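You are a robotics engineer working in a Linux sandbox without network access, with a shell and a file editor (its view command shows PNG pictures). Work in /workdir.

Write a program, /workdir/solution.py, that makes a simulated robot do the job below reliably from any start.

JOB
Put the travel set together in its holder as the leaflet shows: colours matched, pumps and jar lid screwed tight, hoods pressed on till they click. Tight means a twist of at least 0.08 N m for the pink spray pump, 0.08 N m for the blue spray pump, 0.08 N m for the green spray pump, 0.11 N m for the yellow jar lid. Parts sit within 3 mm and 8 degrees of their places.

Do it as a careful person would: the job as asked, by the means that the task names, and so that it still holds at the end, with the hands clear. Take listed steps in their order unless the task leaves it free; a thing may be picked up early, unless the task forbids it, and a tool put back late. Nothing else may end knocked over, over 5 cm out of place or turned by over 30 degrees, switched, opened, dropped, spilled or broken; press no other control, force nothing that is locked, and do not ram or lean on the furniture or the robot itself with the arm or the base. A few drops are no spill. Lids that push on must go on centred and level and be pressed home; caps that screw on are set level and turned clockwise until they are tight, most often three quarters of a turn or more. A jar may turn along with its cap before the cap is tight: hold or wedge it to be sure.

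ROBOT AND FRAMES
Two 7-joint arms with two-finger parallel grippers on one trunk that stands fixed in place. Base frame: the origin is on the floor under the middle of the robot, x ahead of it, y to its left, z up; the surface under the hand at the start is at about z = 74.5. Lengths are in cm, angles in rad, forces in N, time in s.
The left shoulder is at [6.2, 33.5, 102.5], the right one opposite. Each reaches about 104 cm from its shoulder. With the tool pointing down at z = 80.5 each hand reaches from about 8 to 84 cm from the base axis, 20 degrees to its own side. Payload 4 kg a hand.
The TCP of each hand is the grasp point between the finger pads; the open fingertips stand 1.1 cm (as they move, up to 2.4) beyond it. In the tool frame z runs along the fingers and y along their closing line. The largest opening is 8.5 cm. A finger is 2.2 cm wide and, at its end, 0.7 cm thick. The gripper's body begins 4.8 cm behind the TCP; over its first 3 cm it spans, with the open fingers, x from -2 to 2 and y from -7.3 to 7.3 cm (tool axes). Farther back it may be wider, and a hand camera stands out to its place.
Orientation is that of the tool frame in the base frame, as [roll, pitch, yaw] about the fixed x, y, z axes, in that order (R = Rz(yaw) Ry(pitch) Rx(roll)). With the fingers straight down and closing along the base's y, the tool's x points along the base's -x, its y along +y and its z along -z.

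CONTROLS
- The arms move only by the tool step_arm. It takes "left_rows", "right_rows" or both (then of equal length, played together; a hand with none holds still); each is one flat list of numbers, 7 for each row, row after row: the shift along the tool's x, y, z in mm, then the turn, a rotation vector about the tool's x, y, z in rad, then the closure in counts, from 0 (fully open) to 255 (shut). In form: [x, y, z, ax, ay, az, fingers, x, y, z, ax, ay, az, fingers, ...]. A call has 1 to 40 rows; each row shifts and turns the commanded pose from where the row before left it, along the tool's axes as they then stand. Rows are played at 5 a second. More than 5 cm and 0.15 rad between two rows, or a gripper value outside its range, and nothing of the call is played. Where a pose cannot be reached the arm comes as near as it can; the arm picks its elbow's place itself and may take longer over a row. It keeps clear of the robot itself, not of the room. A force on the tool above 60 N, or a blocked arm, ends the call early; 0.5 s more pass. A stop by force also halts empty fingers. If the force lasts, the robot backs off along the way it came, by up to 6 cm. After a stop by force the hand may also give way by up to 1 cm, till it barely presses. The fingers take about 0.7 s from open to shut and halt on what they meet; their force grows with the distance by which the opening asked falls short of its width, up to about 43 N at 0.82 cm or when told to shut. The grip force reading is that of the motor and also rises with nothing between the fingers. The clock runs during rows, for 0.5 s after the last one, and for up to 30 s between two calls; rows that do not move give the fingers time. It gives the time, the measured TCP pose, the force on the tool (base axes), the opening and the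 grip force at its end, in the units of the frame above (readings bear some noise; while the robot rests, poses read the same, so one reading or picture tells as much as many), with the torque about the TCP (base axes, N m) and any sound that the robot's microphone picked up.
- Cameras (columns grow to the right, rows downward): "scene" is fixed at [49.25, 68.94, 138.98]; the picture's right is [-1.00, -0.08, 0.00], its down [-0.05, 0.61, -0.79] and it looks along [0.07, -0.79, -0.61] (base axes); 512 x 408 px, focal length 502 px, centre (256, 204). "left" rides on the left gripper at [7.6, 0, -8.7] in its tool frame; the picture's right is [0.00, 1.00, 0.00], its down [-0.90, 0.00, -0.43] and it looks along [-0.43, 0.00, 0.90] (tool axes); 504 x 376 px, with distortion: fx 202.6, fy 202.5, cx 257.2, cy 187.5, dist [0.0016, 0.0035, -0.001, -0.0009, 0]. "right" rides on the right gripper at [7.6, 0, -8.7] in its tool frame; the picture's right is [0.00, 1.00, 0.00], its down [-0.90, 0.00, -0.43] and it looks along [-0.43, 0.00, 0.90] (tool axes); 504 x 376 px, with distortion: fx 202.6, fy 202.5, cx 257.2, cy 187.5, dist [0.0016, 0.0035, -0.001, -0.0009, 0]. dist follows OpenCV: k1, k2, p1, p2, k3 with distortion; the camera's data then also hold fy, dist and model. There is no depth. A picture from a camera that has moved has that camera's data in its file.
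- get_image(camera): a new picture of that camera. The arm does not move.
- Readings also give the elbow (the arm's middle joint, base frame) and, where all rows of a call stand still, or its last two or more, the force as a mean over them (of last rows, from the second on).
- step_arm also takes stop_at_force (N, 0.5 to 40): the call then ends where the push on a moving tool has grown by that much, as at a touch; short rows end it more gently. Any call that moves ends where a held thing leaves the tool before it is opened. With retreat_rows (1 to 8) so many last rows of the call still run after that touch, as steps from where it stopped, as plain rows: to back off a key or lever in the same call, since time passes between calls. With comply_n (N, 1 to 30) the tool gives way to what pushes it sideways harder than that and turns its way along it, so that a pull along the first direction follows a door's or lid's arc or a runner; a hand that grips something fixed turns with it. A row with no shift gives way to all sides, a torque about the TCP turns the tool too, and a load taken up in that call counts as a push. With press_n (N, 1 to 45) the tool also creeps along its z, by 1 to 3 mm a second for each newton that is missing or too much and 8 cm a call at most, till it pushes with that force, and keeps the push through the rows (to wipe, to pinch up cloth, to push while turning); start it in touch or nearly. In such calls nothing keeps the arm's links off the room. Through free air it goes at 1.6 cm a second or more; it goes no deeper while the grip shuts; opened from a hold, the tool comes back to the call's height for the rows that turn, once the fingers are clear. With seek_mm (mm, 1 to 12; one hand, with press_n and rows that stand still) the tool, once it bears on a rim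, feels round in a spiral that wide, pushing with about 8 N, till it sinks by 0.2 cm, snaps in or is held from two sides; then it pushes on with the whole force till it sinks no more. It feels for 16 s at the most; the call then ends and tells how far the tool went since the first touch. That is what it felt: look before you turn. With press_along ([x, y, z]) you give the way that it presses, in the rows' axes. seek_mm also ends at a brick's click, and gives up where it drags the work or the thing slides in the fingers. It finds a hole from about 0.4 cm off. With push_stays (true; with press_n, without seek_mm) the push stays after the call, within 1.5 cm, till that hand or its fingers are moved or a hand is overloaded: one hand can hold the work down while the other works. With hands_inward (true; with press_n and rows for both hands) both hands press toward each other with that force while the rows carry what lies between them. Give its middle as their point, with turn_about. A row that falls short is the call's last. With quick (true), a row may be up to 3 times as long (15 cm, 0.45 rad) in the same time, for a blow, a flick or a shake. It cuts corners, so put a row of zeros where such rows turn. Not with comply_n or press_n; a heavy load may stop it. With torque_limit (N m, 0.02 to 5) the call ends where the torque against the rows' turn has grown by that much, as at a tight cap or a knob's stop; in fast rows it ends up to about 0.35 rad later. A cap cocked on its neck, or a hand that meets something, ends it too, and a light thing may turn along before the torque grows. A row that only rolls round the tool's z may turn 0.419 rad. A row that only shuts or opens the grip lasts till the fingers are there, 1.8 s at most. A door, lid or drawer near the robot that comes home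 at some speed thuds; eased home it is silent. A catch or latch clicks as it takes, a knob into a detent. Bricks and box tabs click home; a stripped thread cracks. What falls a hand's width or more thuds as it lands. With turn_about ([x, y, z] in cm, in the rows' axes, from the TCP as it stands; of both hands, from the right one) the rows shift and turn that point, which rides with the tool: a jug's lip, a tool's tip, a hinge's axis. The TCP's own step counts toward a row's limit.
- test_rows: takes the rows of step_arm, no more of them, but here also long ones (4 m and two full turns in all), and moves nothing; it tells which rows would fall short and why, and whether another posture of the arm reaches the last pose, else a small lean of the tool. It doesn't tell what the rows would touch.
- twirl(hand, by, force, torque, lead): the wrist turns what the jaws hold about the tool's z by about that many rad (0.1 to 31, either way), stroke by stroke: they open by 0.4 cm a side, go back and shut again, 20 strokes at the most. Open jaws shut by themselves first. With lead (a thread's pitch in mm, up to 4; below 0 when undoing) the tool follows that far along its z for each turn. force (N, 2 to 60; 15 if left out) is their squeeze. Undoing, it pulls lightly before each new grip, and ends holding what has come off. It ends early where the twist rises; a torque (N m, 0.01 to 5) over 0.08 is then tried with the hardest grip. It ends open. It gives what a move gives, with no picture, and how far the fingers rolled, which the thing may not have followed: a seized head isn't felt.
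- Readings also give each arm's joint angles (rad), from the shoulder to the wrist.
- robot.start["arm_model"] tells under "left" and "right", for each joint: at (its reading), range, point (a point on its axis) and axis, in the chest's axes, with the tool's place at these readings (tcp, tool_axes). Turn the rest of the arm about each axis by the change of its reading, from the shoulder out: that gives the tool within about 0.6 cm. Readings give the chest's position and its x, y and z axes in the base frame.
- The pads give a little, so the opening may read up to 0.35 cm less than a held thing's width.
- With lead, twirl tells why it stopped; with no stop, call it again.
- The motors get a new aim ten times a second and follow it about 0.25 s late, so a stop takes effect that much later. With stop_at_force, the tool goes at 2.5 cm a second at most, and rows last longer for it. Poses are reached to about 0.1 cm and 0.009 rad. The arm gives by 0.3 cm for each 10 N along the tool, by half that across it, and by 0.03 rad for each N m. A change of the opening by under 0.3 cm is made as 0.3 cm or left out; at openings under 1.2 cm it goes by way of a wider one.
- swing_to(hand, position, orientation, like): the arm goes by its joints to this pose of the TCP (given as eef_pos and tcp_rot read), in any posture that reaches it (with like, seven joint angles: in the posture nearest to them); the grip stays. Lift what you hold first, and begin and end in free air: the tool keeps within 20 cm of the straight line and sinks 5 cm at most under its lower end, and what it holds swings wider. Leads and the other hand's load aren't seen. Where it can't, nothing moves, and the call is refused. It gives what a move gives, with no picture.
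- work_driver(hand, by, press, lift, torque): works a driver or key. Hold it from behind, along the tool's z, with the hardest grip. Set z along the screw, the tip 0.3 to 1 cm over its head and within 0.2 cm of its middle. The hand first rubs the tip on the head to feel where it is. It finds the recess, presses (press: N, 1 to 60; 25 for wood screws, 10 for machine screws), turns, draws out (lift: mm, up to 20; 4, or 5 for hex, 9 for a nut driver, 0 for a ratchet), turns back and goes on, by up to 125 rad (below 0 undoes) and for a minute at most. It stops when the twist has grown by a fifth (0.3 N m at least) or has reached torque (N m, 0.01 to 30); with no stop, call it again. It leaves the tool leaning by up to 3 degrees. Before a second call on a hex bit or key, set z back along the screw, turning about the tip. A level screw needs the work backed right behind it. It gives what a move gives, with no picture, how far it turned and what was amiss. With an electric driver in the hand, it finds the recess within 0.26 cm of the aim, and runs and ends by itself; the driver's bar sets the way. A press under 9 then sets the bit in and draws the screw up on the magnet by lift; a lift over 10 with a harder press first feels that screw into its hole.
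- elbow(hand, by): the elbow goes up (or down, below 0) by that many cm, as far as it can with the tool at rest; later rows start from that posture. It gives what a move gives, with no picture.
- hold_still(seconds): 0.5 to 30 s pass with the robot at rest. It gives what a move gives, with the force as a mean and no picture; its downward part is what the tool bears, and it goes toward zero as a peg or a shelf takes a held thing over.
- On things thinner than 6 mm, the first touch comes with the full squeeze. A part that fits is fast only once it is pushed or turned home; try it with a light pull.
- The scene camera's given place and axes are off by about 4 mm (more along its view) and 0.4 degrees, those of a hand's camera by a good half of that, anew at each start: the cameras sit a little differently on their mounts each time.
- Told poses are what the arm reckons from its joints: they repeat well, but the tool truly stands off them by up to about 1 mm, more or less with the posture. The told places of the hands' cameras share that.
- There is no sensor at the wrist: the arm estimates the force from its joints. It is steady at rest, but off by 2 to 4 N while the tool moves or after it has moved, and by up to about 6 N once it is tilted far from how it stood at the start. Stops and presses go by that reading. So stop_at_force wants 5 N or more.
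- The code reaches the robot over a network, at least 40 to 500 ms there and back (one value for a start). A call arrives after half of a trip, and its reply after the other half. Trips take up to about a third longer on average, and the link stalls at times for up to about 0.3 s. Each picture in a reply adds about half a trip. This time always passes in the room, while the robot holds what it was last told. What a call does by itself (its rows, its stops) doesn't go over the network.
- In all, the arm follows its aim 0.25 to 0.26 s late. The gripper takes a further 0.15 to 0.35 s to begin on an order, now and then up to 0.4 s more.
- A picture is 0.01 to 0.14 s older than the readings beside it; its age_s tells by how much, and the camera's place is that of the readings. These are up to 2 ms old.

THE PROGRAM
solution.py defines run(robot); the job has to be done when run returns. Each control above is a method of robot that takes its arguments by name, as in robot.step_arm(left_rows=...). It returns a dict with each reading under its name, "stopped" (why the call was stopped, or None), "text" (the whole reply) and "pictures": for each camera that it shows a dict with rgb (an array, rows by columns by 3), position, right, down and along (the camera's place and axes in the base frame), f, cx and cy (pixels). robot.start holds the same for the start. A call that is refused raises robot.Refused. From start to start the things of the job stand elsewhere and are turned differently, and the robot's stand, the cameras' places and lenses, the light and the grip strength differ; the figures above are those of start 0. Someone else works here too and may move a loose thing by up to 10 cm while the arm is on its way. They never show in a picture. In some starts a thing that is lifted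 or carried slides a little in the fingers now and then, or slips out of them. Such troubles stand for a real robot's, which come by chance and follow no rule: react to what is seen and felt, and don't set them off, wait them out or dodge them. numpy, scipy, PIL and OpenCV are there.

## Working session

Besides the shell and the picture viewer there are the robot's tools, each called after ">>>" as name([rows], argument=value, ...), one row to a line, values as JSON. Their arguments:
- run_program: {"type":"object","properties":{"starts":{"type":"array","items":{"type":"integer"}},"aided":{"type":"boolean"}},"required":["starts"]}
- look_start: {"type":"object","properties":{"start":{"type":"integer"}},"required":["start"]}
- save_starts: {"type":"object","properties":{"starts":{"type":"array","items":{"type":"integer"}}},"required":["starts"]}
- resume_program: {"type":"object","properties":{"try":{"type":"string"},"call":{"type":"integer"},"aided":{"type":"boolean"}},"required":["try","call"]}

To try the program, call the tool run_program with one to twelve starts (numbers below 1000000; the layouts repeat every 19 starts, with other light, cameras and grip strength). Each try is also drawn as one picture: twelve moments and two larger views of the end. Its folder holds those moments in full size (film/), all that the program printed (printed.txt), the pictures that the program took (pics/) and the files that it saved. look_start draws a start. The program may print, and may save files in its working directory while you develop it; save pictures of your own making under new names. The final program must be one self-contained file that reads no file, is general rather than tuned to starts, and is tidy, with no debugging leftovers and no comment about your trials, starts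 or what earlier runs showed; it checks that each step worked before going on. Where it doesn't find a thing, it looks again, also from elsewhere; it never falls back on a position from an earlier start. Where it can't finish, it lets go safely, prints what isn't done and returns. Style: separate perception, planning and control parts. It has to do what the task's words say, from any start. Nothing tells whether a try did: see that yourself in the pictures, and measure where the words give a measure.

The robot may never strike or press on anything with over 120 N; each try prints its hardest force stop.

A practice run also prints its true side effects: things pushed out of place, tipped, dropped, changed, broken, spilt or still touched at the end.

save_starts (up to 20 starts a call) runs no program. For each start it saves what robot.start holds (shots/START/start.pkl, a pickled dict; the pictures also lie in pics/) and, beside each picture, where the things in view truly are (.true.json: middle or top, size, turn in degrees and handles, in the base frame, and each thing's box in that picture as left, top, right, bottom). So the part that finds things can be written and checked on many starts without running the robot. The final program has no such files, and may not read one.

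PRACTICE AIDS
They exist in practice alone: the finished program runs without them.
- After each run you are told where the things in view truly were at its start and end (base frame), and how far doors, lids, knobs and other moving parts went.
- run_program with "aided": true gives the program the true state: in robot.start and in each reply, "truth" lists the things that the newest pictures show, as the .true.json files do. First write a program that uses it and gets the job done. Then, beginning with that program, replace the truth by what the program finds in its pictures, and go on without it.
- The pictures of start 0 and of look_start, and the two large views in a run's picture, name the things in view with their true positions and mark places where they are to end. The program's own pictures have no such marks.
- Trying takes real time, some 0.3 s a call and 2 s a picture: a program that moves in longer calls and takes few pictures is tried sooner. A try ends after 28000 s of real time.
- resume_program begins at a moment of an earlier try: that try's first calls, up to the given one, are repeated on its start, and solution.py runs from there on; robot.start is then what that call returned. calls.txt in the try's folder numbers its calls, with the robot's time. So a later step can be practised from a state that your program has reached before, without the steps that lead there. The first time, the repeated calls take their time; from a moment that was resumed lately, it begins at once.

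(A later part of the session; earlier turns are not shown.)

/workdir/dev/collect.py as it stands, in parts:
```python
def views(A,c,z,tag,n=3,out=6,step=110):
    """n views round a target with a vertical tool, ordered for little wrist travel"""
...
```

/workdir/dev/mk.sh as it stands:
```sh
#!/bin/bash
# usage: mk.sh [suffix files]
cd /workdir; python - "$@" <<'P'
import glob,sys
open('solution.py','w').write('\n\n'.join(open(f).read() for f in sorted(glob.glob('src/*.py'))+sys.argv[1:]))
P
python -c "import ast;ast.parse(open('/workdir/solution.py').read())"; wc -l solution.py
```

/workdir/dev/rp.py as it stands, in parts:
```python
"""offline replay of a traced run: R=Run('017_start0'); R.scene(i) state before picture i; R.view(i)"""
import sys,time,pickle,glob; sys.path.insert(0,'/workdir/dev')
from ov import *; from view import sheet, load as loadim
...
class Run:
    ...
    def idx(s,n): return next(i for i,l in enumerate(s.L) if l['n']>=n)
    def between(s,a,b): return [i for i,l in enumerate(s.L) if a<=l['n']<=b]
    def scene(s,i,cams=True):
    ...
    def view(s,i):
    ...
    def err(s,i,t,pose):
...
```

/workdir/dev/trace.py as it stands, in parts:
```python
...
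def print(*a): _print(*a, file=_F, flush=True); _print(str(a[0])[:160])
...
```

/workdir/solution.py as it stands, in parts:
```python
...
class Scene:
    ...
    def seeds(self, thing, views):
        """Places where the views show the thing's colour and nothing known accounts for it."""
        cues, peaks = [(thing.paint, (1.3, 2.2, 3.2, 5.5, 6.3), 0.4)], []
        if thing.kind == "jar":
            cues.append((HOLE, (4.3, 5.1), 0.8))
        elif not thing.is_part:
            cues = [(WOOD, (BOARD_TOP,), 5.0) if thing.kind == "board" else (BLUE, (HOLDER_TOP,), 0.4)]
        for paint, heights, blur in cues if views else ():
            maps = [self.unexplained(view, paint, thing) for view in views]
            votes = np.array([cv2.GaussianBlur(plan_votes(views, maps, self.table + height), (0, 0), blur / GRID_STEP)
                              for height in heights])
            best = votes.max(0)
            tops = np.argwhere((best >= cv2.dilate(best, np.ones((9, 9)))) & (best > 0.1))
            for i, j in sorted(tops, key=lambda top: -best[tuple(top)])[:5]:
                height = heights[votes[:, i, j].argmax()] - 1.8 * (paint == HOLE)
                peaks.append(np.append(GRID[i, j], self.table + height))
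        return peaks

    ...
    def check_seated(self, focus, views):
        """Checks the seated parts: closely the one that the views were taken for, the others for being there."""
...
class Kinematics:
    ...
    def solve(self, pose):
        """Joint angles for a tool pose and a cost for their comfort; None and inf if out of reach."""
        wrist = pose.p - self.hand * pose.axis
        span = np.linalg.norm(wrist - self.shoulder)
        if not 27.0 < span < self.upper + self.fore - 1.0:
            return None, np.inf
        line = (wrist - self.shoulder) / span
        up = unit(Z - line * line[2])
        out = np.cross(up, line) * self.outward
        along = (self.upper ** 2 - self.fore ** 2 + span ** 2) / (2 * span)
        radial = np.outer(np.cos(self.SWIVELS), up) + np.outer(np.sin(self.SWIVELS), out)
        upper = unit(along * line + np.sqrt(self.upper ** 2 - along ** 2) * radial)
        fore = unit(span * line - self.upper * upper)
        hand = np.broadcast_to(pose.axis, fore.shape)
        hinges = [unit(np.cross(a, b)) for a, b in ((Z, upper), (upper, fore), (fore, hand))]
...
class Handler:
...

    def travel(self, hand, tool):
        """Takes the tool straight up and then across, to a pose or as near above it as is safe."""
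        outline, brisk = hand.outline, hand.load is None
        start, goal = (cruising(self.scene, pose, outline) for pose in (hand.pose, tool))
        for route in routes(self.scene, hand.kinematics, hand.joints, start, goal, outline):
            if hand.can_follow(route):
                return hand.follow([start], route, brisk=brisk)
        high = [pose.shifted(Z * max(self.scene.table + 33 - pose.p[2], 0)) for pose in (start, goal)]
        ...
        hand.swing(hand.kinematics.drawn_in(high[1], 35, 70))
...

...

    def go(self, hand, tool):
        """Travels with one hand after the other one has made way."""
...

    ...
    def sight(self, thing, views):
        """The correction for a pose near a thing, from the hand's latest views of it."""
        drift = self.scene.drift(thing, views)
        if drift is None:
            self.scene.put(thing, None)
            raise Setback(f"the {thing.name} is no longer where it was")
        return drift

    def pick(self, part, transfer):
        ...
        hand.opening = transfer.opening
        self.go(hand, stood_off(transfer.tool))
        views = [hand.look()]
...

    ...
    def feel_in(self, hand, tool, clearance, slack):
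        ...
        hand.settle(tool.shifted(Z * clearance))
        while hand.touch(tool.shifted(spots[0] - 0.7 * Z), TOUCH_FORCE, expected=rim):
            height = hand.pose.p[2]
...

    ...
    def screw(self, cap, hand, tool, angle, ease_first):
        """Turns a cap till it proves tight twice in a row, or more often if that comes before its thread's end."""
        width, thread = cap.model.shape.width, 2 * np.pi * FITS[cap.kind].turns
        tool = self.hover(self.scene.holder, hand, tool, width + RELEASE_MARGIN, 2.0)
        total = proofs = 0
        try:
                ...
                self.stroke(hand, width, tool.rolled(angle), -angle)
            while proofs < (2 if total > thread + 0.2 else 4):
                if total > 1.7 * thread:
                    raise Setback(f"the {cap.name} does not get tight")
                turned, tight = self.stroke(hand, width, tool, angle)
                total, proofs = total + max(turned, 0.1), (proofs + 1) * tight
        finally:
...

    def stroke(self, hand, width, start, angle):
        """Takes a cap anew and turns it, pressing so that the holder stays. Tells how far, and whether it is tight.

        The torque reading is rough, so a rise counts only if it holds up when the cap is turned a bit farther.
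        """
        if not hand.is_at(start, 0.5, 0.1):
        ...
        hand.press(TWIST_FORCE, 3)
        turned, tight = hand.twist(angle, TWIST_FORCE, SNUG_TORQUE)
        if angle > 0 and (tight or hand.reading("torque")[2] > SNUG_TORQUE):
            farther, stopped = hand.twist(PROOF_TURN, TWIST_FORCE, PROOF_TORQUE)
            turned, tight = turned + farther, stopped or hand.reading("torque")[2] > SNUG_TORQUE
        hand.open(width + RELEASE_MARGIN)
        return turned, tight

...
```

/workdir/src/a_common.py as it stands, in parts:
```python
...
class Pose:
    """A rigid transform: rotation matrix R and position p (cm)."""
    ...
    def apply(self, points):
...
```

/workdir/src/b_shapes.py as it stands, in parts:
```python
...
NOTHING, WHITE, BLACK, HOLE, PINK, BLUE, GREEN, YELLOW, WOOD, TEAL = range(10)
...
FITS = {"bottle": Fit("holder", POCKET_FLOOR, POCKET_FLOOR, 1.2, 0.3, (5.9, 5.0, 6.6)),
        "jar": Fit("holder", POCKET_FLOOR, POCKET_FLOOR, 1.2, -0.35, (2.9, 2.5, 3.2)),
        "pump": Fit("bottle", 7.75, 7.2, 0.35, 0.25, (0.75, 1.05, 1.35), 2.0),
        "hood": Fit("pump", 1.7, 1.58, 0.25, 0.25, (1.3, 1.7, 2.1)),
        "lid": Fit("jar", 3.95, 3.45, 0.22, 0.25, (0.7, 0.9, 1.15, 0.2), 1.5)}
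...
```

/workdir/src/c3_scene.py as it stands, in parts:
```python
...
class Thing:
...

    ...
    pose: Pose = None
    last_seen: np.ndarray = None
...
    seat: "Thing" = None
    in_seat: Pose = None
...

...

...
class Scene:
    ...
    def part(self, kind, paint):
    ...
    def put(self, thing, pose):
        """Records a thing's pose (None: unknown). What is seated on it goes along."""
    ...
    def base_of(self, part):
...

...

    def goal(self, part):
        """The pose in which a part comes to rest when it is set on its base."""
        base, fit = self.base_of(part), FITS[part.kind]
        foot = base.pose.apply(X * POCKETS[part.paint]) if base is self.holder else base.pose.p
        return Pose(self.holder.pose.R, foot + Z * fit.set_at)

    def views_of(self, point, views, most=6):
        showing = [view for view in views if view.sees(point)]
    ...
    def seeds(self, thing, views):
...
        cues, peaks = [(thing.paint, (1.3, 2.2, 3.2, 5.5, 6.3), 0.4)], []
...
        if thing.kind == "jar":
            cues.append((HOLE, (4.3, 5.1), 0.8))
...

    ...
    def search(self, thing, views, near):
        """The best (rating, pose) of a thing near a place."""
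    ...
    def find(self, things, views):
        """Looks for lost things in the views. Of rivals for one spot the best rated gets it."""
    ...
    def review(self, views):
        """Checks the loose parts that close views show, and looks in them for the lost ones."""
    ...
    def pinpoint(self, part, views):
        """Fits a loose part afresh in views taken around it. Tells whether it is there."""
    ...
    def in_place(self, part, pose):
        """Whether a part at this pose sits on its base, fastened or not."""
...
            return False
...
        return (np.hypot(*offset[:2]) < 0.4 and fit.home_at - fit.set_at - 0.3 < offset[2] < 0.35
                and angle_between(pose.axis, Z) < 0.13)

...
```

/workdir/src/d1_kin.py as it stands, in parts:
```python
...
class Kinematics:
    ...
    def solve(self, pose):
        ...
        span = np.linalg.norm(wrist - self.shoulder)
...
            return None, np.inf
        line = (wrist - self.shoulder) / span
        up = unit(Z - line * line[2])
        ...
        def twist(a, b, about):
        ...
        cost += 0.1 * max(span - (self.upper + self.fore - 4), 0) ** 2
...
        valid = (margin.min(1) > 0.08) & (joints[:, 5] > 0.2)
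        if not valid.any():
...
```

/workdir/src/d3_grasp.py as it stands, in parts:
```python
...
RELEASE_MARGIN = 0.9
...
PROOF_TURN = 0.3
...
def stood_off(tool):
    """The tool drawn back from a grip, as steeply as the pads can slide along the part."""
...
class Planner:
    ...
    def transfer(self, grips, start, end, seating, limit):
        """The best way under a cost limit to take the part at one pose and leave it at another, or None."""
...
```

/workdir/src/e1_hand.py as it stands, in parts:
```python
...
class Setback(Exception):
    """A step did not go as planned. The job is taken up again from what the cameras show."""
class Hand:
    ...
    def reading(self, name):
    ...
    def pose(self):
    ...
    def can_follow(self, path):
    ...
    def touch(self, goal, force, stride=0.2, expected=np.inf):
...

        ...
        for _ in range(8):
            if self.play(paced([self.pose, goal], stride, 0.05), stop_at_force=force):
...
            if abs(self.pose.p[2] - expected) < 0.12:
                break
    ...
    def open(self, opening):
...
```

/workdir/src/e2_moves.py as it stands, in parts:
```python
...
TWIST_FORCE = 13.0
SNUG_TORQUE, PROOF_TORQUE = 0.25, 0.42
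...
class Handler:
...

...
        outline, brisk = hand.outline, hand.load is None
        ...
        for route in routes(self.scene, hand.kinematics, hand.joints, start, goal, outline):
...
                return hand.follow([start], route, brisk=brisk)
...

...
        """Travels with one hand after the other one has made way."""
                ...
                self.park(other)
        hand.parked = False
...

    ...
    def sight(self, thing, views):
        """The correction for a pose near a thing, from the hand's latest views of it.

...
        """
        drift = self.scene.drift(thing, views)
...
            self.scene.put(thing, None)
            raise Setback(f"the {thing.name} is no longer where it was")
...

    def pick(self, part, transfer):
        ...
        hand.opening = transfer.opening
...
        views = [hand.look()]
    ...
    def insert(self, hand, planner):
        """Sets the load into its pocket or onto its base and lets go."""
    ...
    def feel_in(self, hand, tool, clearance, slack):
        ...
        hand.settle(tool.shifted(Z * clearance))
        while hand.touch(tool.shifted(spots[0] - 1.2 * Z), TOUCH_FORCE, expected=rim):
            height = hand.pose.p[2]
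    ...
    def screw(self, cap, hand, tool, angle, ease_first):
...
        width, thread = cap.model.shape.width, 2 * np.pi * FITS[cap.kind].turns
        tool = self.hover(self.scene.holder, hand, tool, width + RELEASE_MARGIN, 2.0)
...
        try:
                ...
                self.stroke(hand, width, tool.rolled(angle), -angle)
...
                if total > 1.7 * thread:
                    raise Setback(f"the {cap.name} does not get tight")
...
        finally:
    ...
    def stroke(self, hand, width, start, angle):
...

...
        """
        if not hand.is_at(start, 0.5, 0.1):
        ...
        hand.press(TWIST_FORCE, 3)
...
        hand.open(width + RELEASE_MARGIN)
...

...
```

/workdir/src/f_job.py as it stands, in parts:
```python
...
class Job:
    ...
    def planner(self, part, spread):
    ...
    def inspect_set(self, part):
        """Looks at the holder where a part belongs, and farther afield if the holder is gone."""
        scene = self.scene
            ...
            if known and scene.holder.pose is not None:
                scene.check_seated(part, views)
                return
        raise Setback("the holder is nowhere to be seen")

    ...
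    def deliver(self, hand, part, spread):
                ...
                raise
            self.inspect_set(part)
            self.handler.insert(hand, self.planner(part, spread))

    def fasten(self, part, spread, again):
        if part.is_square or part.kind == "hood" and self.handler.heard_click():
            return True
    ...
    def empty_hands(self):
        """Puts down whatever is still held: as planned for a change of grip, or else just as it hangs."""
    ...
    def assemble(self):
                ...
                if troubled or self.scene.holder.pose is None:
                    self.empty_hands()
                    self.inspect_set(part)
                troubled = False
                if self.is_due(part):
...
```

View /workdir/runs/020_start8/film/05_391s.png

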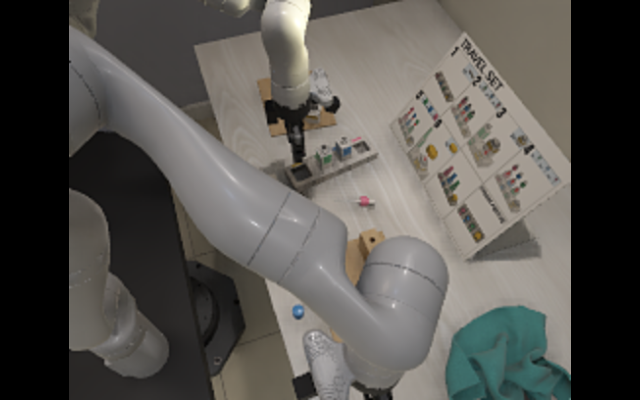

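```bash
cd /workdir; python3 - <<'E'
import re
def sub(f,a,b):
    s=open(f).read(); assert s.count(a)==1,(f,a,s.count(a)); open(f,'w').write(s.replace(a,b))
# reach
sub('src/d1_kin.py','''        if not 27.0 < span < self.upper + self.fore - 1.0:
            return None, np.inf
''','''        to_other_arm = np.linalg.norm(wrist - self.shoulder * (1, -1, 1))
        if not 27.0 < span < self.upper + self.fore - 1.0 or to_other_arm < 18.0:
            return None, np.inf
''')
sub('src/d1_kin.py','''        valid = (margin''','''        to_trunk = np.hypot(wrist[0] - self.shoulder[0], max(self.outward * wrist[1], 0))
        cost += 0.012 * max(22.0 - to_trunk, 0) ** 2
        valid = (margin''')
# touch
sub('src/e1_hand.py','''stop_at_force=force):
                return False
''','''stop_at_force=force):
                return self.pose.p[2] > goal.p[2] + 0.3
''')
# travel
sub('src/e2_moves.py','''    def travel(self, hand, tool):
        """Takes the tool straight up and then across, to a pose or as near above it as is safe."""''',
'''    def travel(self, hand, tool, *onward):
        """Takes the tool up and across to a pose, or as near above it as is safe, in a posture that reaches on."""''')
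sub('src/e2_moves.py','if hand.can_follow(route):','if hand.can_follow(route + [tool, *onward]):')
sub('src/e2_moves.py','def go(self, hand, tool):','def go(self, hand, tool, *onward):')
sub('src/e2_moves.py','''        hand.parked = False
        self.travel(hand, tool)''','''        hand.parked = False
        self.travel(hand, tool, *onward)''')
sub('src/e2_moves.py','self.go(hand, stood_off(transfer.tool))','self.go(hand, stood_off(transfer.tool), transfer.tool)')
# sight
sub('src/e2_moves.py','''        """The correction for a pose near a thing, from the hand's latest views of it."""
        drift = self.scene.drift(thing, views)
        if drift is None:
            self.scene.put(thing, None)
            raise Setback(f"the {thing.name} is no longer where it was")
        return drift
''','''        """The correction for a pose near a thing, from the hand's latest views of it.

        A thing that was missed at this place before, and then found here after all, is only hidden by glare.
        """
        drift = self.scene.drift(thing, views)
        if drift is None and (thing.missed_at is None or np.linalg.norm(thing.centre - thing.missed_at) > 0.5):
            thing.missed_at = thing.centre
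            self.scene.put(thing, None)
            raise Setback(f"the {thing.name} is no longer where it was")
        return drift or Pose()
''')
sub('src/c3_scene.py','''    last_seen: np.ndarray = None
''','''    last_seen: np.ndarray = None
    missed_at: np.ndarray = None
''')
sub('src/e2_moves.py','spots[0] - 0.7 * Z','spots[0] - 1.2 * Z')
# screw
sub('src/e2_moves.py','''        """Turns a cap till it proves tight twice in a row, or more often if that comes before its thread's end."""''',
'''        """Turns a cap till the torque stops two strokes in a row, or four if that is before its thread's end."""''')
sub('src/e2_moves.py','total = proofs = 0','total = stops = 0')
sub('src/e2_moves.py','while proofs < (2 if total > thread + 0.2 else 4):','while stops < (2 if total > thread + 0.3 else 4):')
sub('src/e2_moves.py','''                turned, tight = self.stroke(hand, width, tool, angle)
                total, proofs = total + max(turned, 0.1), (proofs + 1) * tight''','''                turned, stopped = self.stroke(hand, width, tool, angle)
                total, stops = total + max(turned, 0.1), (stops + 1) * stopped''')
sub('src/e2_moves.py','''        """Takes a cap anew and turns it, pressing so that the holder stays. Tells how far, and whether it is tight.

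        The torque reading is rough, so a rise counts only if it holds up when the cap is turned a bit farther.
        """''','''        """Takes a cap anew and turns it, pressing so that the holder stays. Tells how far, and whether it stopped.

        The torque reading is rough, so after a stop the cap gets a short turn against a higher limit.
        """''')
sub('src/e2_moves.py','''        turned, tight = hand.twist(angle, TWIST_FORCE, SNUG_TORQUE)
        if angle > 0 and (tight or hand.reading("torque")[2] > SNUG_TORQUE):
            farther, stopped = hand.twist(PROOF_TURN, TWIST_FORCE, PROOF_TORQUE)
            turned, tight = turned + farther, stopped or hand.reading("torque")[2] > SNUG_TORQUE
        hand.open(width + RELEASE_MARGIN)
        return turned, tight''','''        turned, stopped = hand.twist(angle, TWIST_FORCE, SNUG_TORQUE)
        if stopped and angle > 0:
            turned += hand.twist(PROOF_TURN, TWIST_FORCE, PROOF_TORQUE)[0]
        hand.open(width + RELEASE_MARGIN)
        return turned, stopped''')
# seeds
sub('src/c3_scene.py','''        """Places where the views show the thing's colour and nothing known accounts for it."""
        cues, peaks = [(thing.paint, (1.3, 2.2, 3.2, 5.5, 6.3), 0.4)], []
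''','''        """Places where the views show the thing's colour unaccounted for, and a mislaid part's own place."""
        cues, peaks = [(thing.paint, (1.3, 2.2, 3.2, 5.5, 6.3), 0.4)], []
        if thing.is_part and thing.last_seen is not None and self.has_base(thing):
            peaks.append(self.goal(thing).apply(thing.model.anchor))
''')
sub('src/c3_scene.py','''    def goal(self, part):''','''    def has_base(self, part):
        """Whether what the part goes on is ready and known to be there."""
        base = self.base_of(part)
        return base.pose is not None and (base.fastened or not base.is_part)

    def goal(self, part):''')
sub('src/c3_scene.py','''        base, fit = self.base_of(part), FITS[part.kind]
        if base.pose is None or base.is_part and not base.fastened:
            return False
        offset = pose.p - self.goal(part).p
''','''        if not self.has_base(part):
            return False
        offset, fit = pose.p - self.goal(part).p, FITS[part.kind]
''')
E
grep -n "goal(" src/*.py | cut -c1-140; F='s/np.float64//g; s/array//g'; grep -v twist runs/020_start17/trace.txt | sed "$F" | cut -c1-160 | awk '/== blue pump 0.6/{f=1} f' | head -8
```

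```text
src/c3_scene.py:188:    def goal(self, part):
src/c3_scene.py:207:            peaks.append(self.goal(thing).apply(thing.model.anchor))
src/c3_scene.py:403:        offset, fit = pose.p - self.goal(part).p, FITS[part.kind]
src/c3_scene.py:420:                home = self.goal(part).p[2] + fit.home_at - fit.set_at
src/d3_grasp.py:158:        ways, start, goal = grips(self.part, self.scene.random), self.part.pose, self.scene.goal(self.part)
src/e2_moves.py:124:        place, view = self.bring_over(hand, planner, scene.goal(part), True)
src/f_job.py:77:            hand = self.hand_for(0.7 * point + 0.3 * scene.goal(part).p, 3)
src/f_job.py:134:            scene.seat(part, Pose(part.pose.R, scene.goal(part).p + Z * (fit.home_at - fit.set_at)))
1090.4 #629 == blue pump 0.6
1166.8 #693   !! setback the blue pump is nowhere to be seen ['run', 'run', 'assemble', 'advance', 'bring', 'locate']
blue pump: the blue pump is nowhere to be seen
1177.9 #702   set err [ 1 -2  0] tilt 0/0 green pump LOOSE UNFAST err [ 0 -1  0] tilt 90/90
1177.9 #702 == green pump 0.6
1189.5 #711   located [27.6  -5.22 75.76] [-1.    0.01 -0.  ] err [ 0 -1  0] tilt 90/90
1189.5 #711   plan ('left', (8.6), 'w2.5+1.9', 'tilt 30 yaw -1', '')
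1200.8 #716     drift green pump (([ 0.41,  0.43, -0.04]), ([0. , 0. , 0.7])) err [ 0 -1  0] tilt 90/90
```

```bash
cd /workdir; python3 - <<'E'
def sub(f,a,b):
    s=open(f).read(); assert s.count(a)==1,(f,a,s.count(a)); open(f,'w').write(s.replace(a,b))
sub('src/f_job.py','''            self.inspect_set(part)
            self.handler.insert(hand, self.planner(part, spread))
''','''            self.inspect_set(part)
            if not self.scene.has_base(part):
                raise
            self.handler.insert(hand, self.planner(part, spread))
''')
E
cat > tmp/a.py <<'E'
import sys; sys.path.insert(0,'/workdir/dev')
from rp import *
R=Run('020_start17')
I=R.between(630,693); print([(R.L[i]['n'],R.L[i]['stack'][-6]) for i in I])
sv=[i for i in I if 'survey' in R.L[i]['stack']]
S=R.scene(sv[0]); V=[R.view(i) for i in sv]; t=S.part('pump',BLUE)
print(t.pose,t.last_seen,[ (s,S.search(t,V,s)[0]) for s in S.seeds(t,V)])
S.find(S.parts,V); print(t.pose and (t.pose.p,t.pose.axis,S.in_place(t,t.pose)),R.err(sv[-1],t,t.pose))
I=R.between(620,629); V=[R.view(i) for i in I][-3:]
S.review(V); print(t.pose and S.pinpoint(t,V),t.pose and (t.pose.p,t.pose.axis,S.in_place(t,t.pose)))
# a lost hood must not be found on its bare pump
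for n in (412,):
    I=R.between(n-9,n); V=[R.view(i) for i in I][-3:]; S=R.scene(R.idx(n+2))
    for k,p in (('hood',PINK),('pump',BLUE),('pump',GREEN),('lid',YELLOW)):
        t=S.part(k,p); print(t.name,S.has_base(t),S.search(t,V,S.goal(t).apply(t.model.anchor))[0])
E
python3 tmp/a.py | cut -c1-600
```

```text
[(632, 'locate'), (635, 'locate'), (638, 'locate'), (641, 'locate'), (644, 'locate'), (647, 'locate'), (652, 'locate'), (655, 'locate'), (658, 'locate'), (661, 'locate'), (664, 'locate'), (667, 'locate'), (670, 'locate'), (675, 'locate'), (678, 'locate'), (681, 'locate'), (684, 'locate'), (687, 'locate'), (690, 'locate'), (693, 'locate')]
None [39.32 -1.09 76.09] [(array([40.71, 11.67, 83.67]), np.float64(0.895147519212717)), (array([39. , 14.5, 80.8]), np.float64(0.45352195049824556)), (array([33. , 23. , 75.8]), np.float64(-0.35312772721877606))]
(array([40.71, 11.7 , 82.93]), array([0.04, 0.01, 1.  ]), True) [ 0 -1  2] 2/0
True (array([40.73, 11.67, 82.79]), array([-0.,  0.,  1.]), True)
pink hood True 0.43839318142920497
blue pump True 0.10878648468521873
green pump True 0.2422543298090306
yellow lid True 0.0016849641757086808
```

```bash
cd /workdir; python3 - <<'E'
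def sub(f,a,b):
    s=open(f).read(); assert s.count(a)==1,(f,a,s.count(a)); open(f,'w').write(s.replace(a,b))
sub('src/f_job.py','''                scene.check_seated(part, views)
                return
''','''                scene.check_seated(part, views)
                return views
''')
sub('src/f_job.py','''and farther afield if the holder is gone."""''','''and farther afield if it is gone. Returns the views."""''')
sub('src/f_job.py','''                    self.empty_hands()
                    self.inspect_set(part)
''','''                    self.empty_hands()
                    self.scene.find(self.scene.parts, self.inspect_set(part))
''')
E
dev/mk.sh dev/trace.py; python3 -m pyflakes solution.py 2>/dev/null | head
```

```text
2326 solution.py
```

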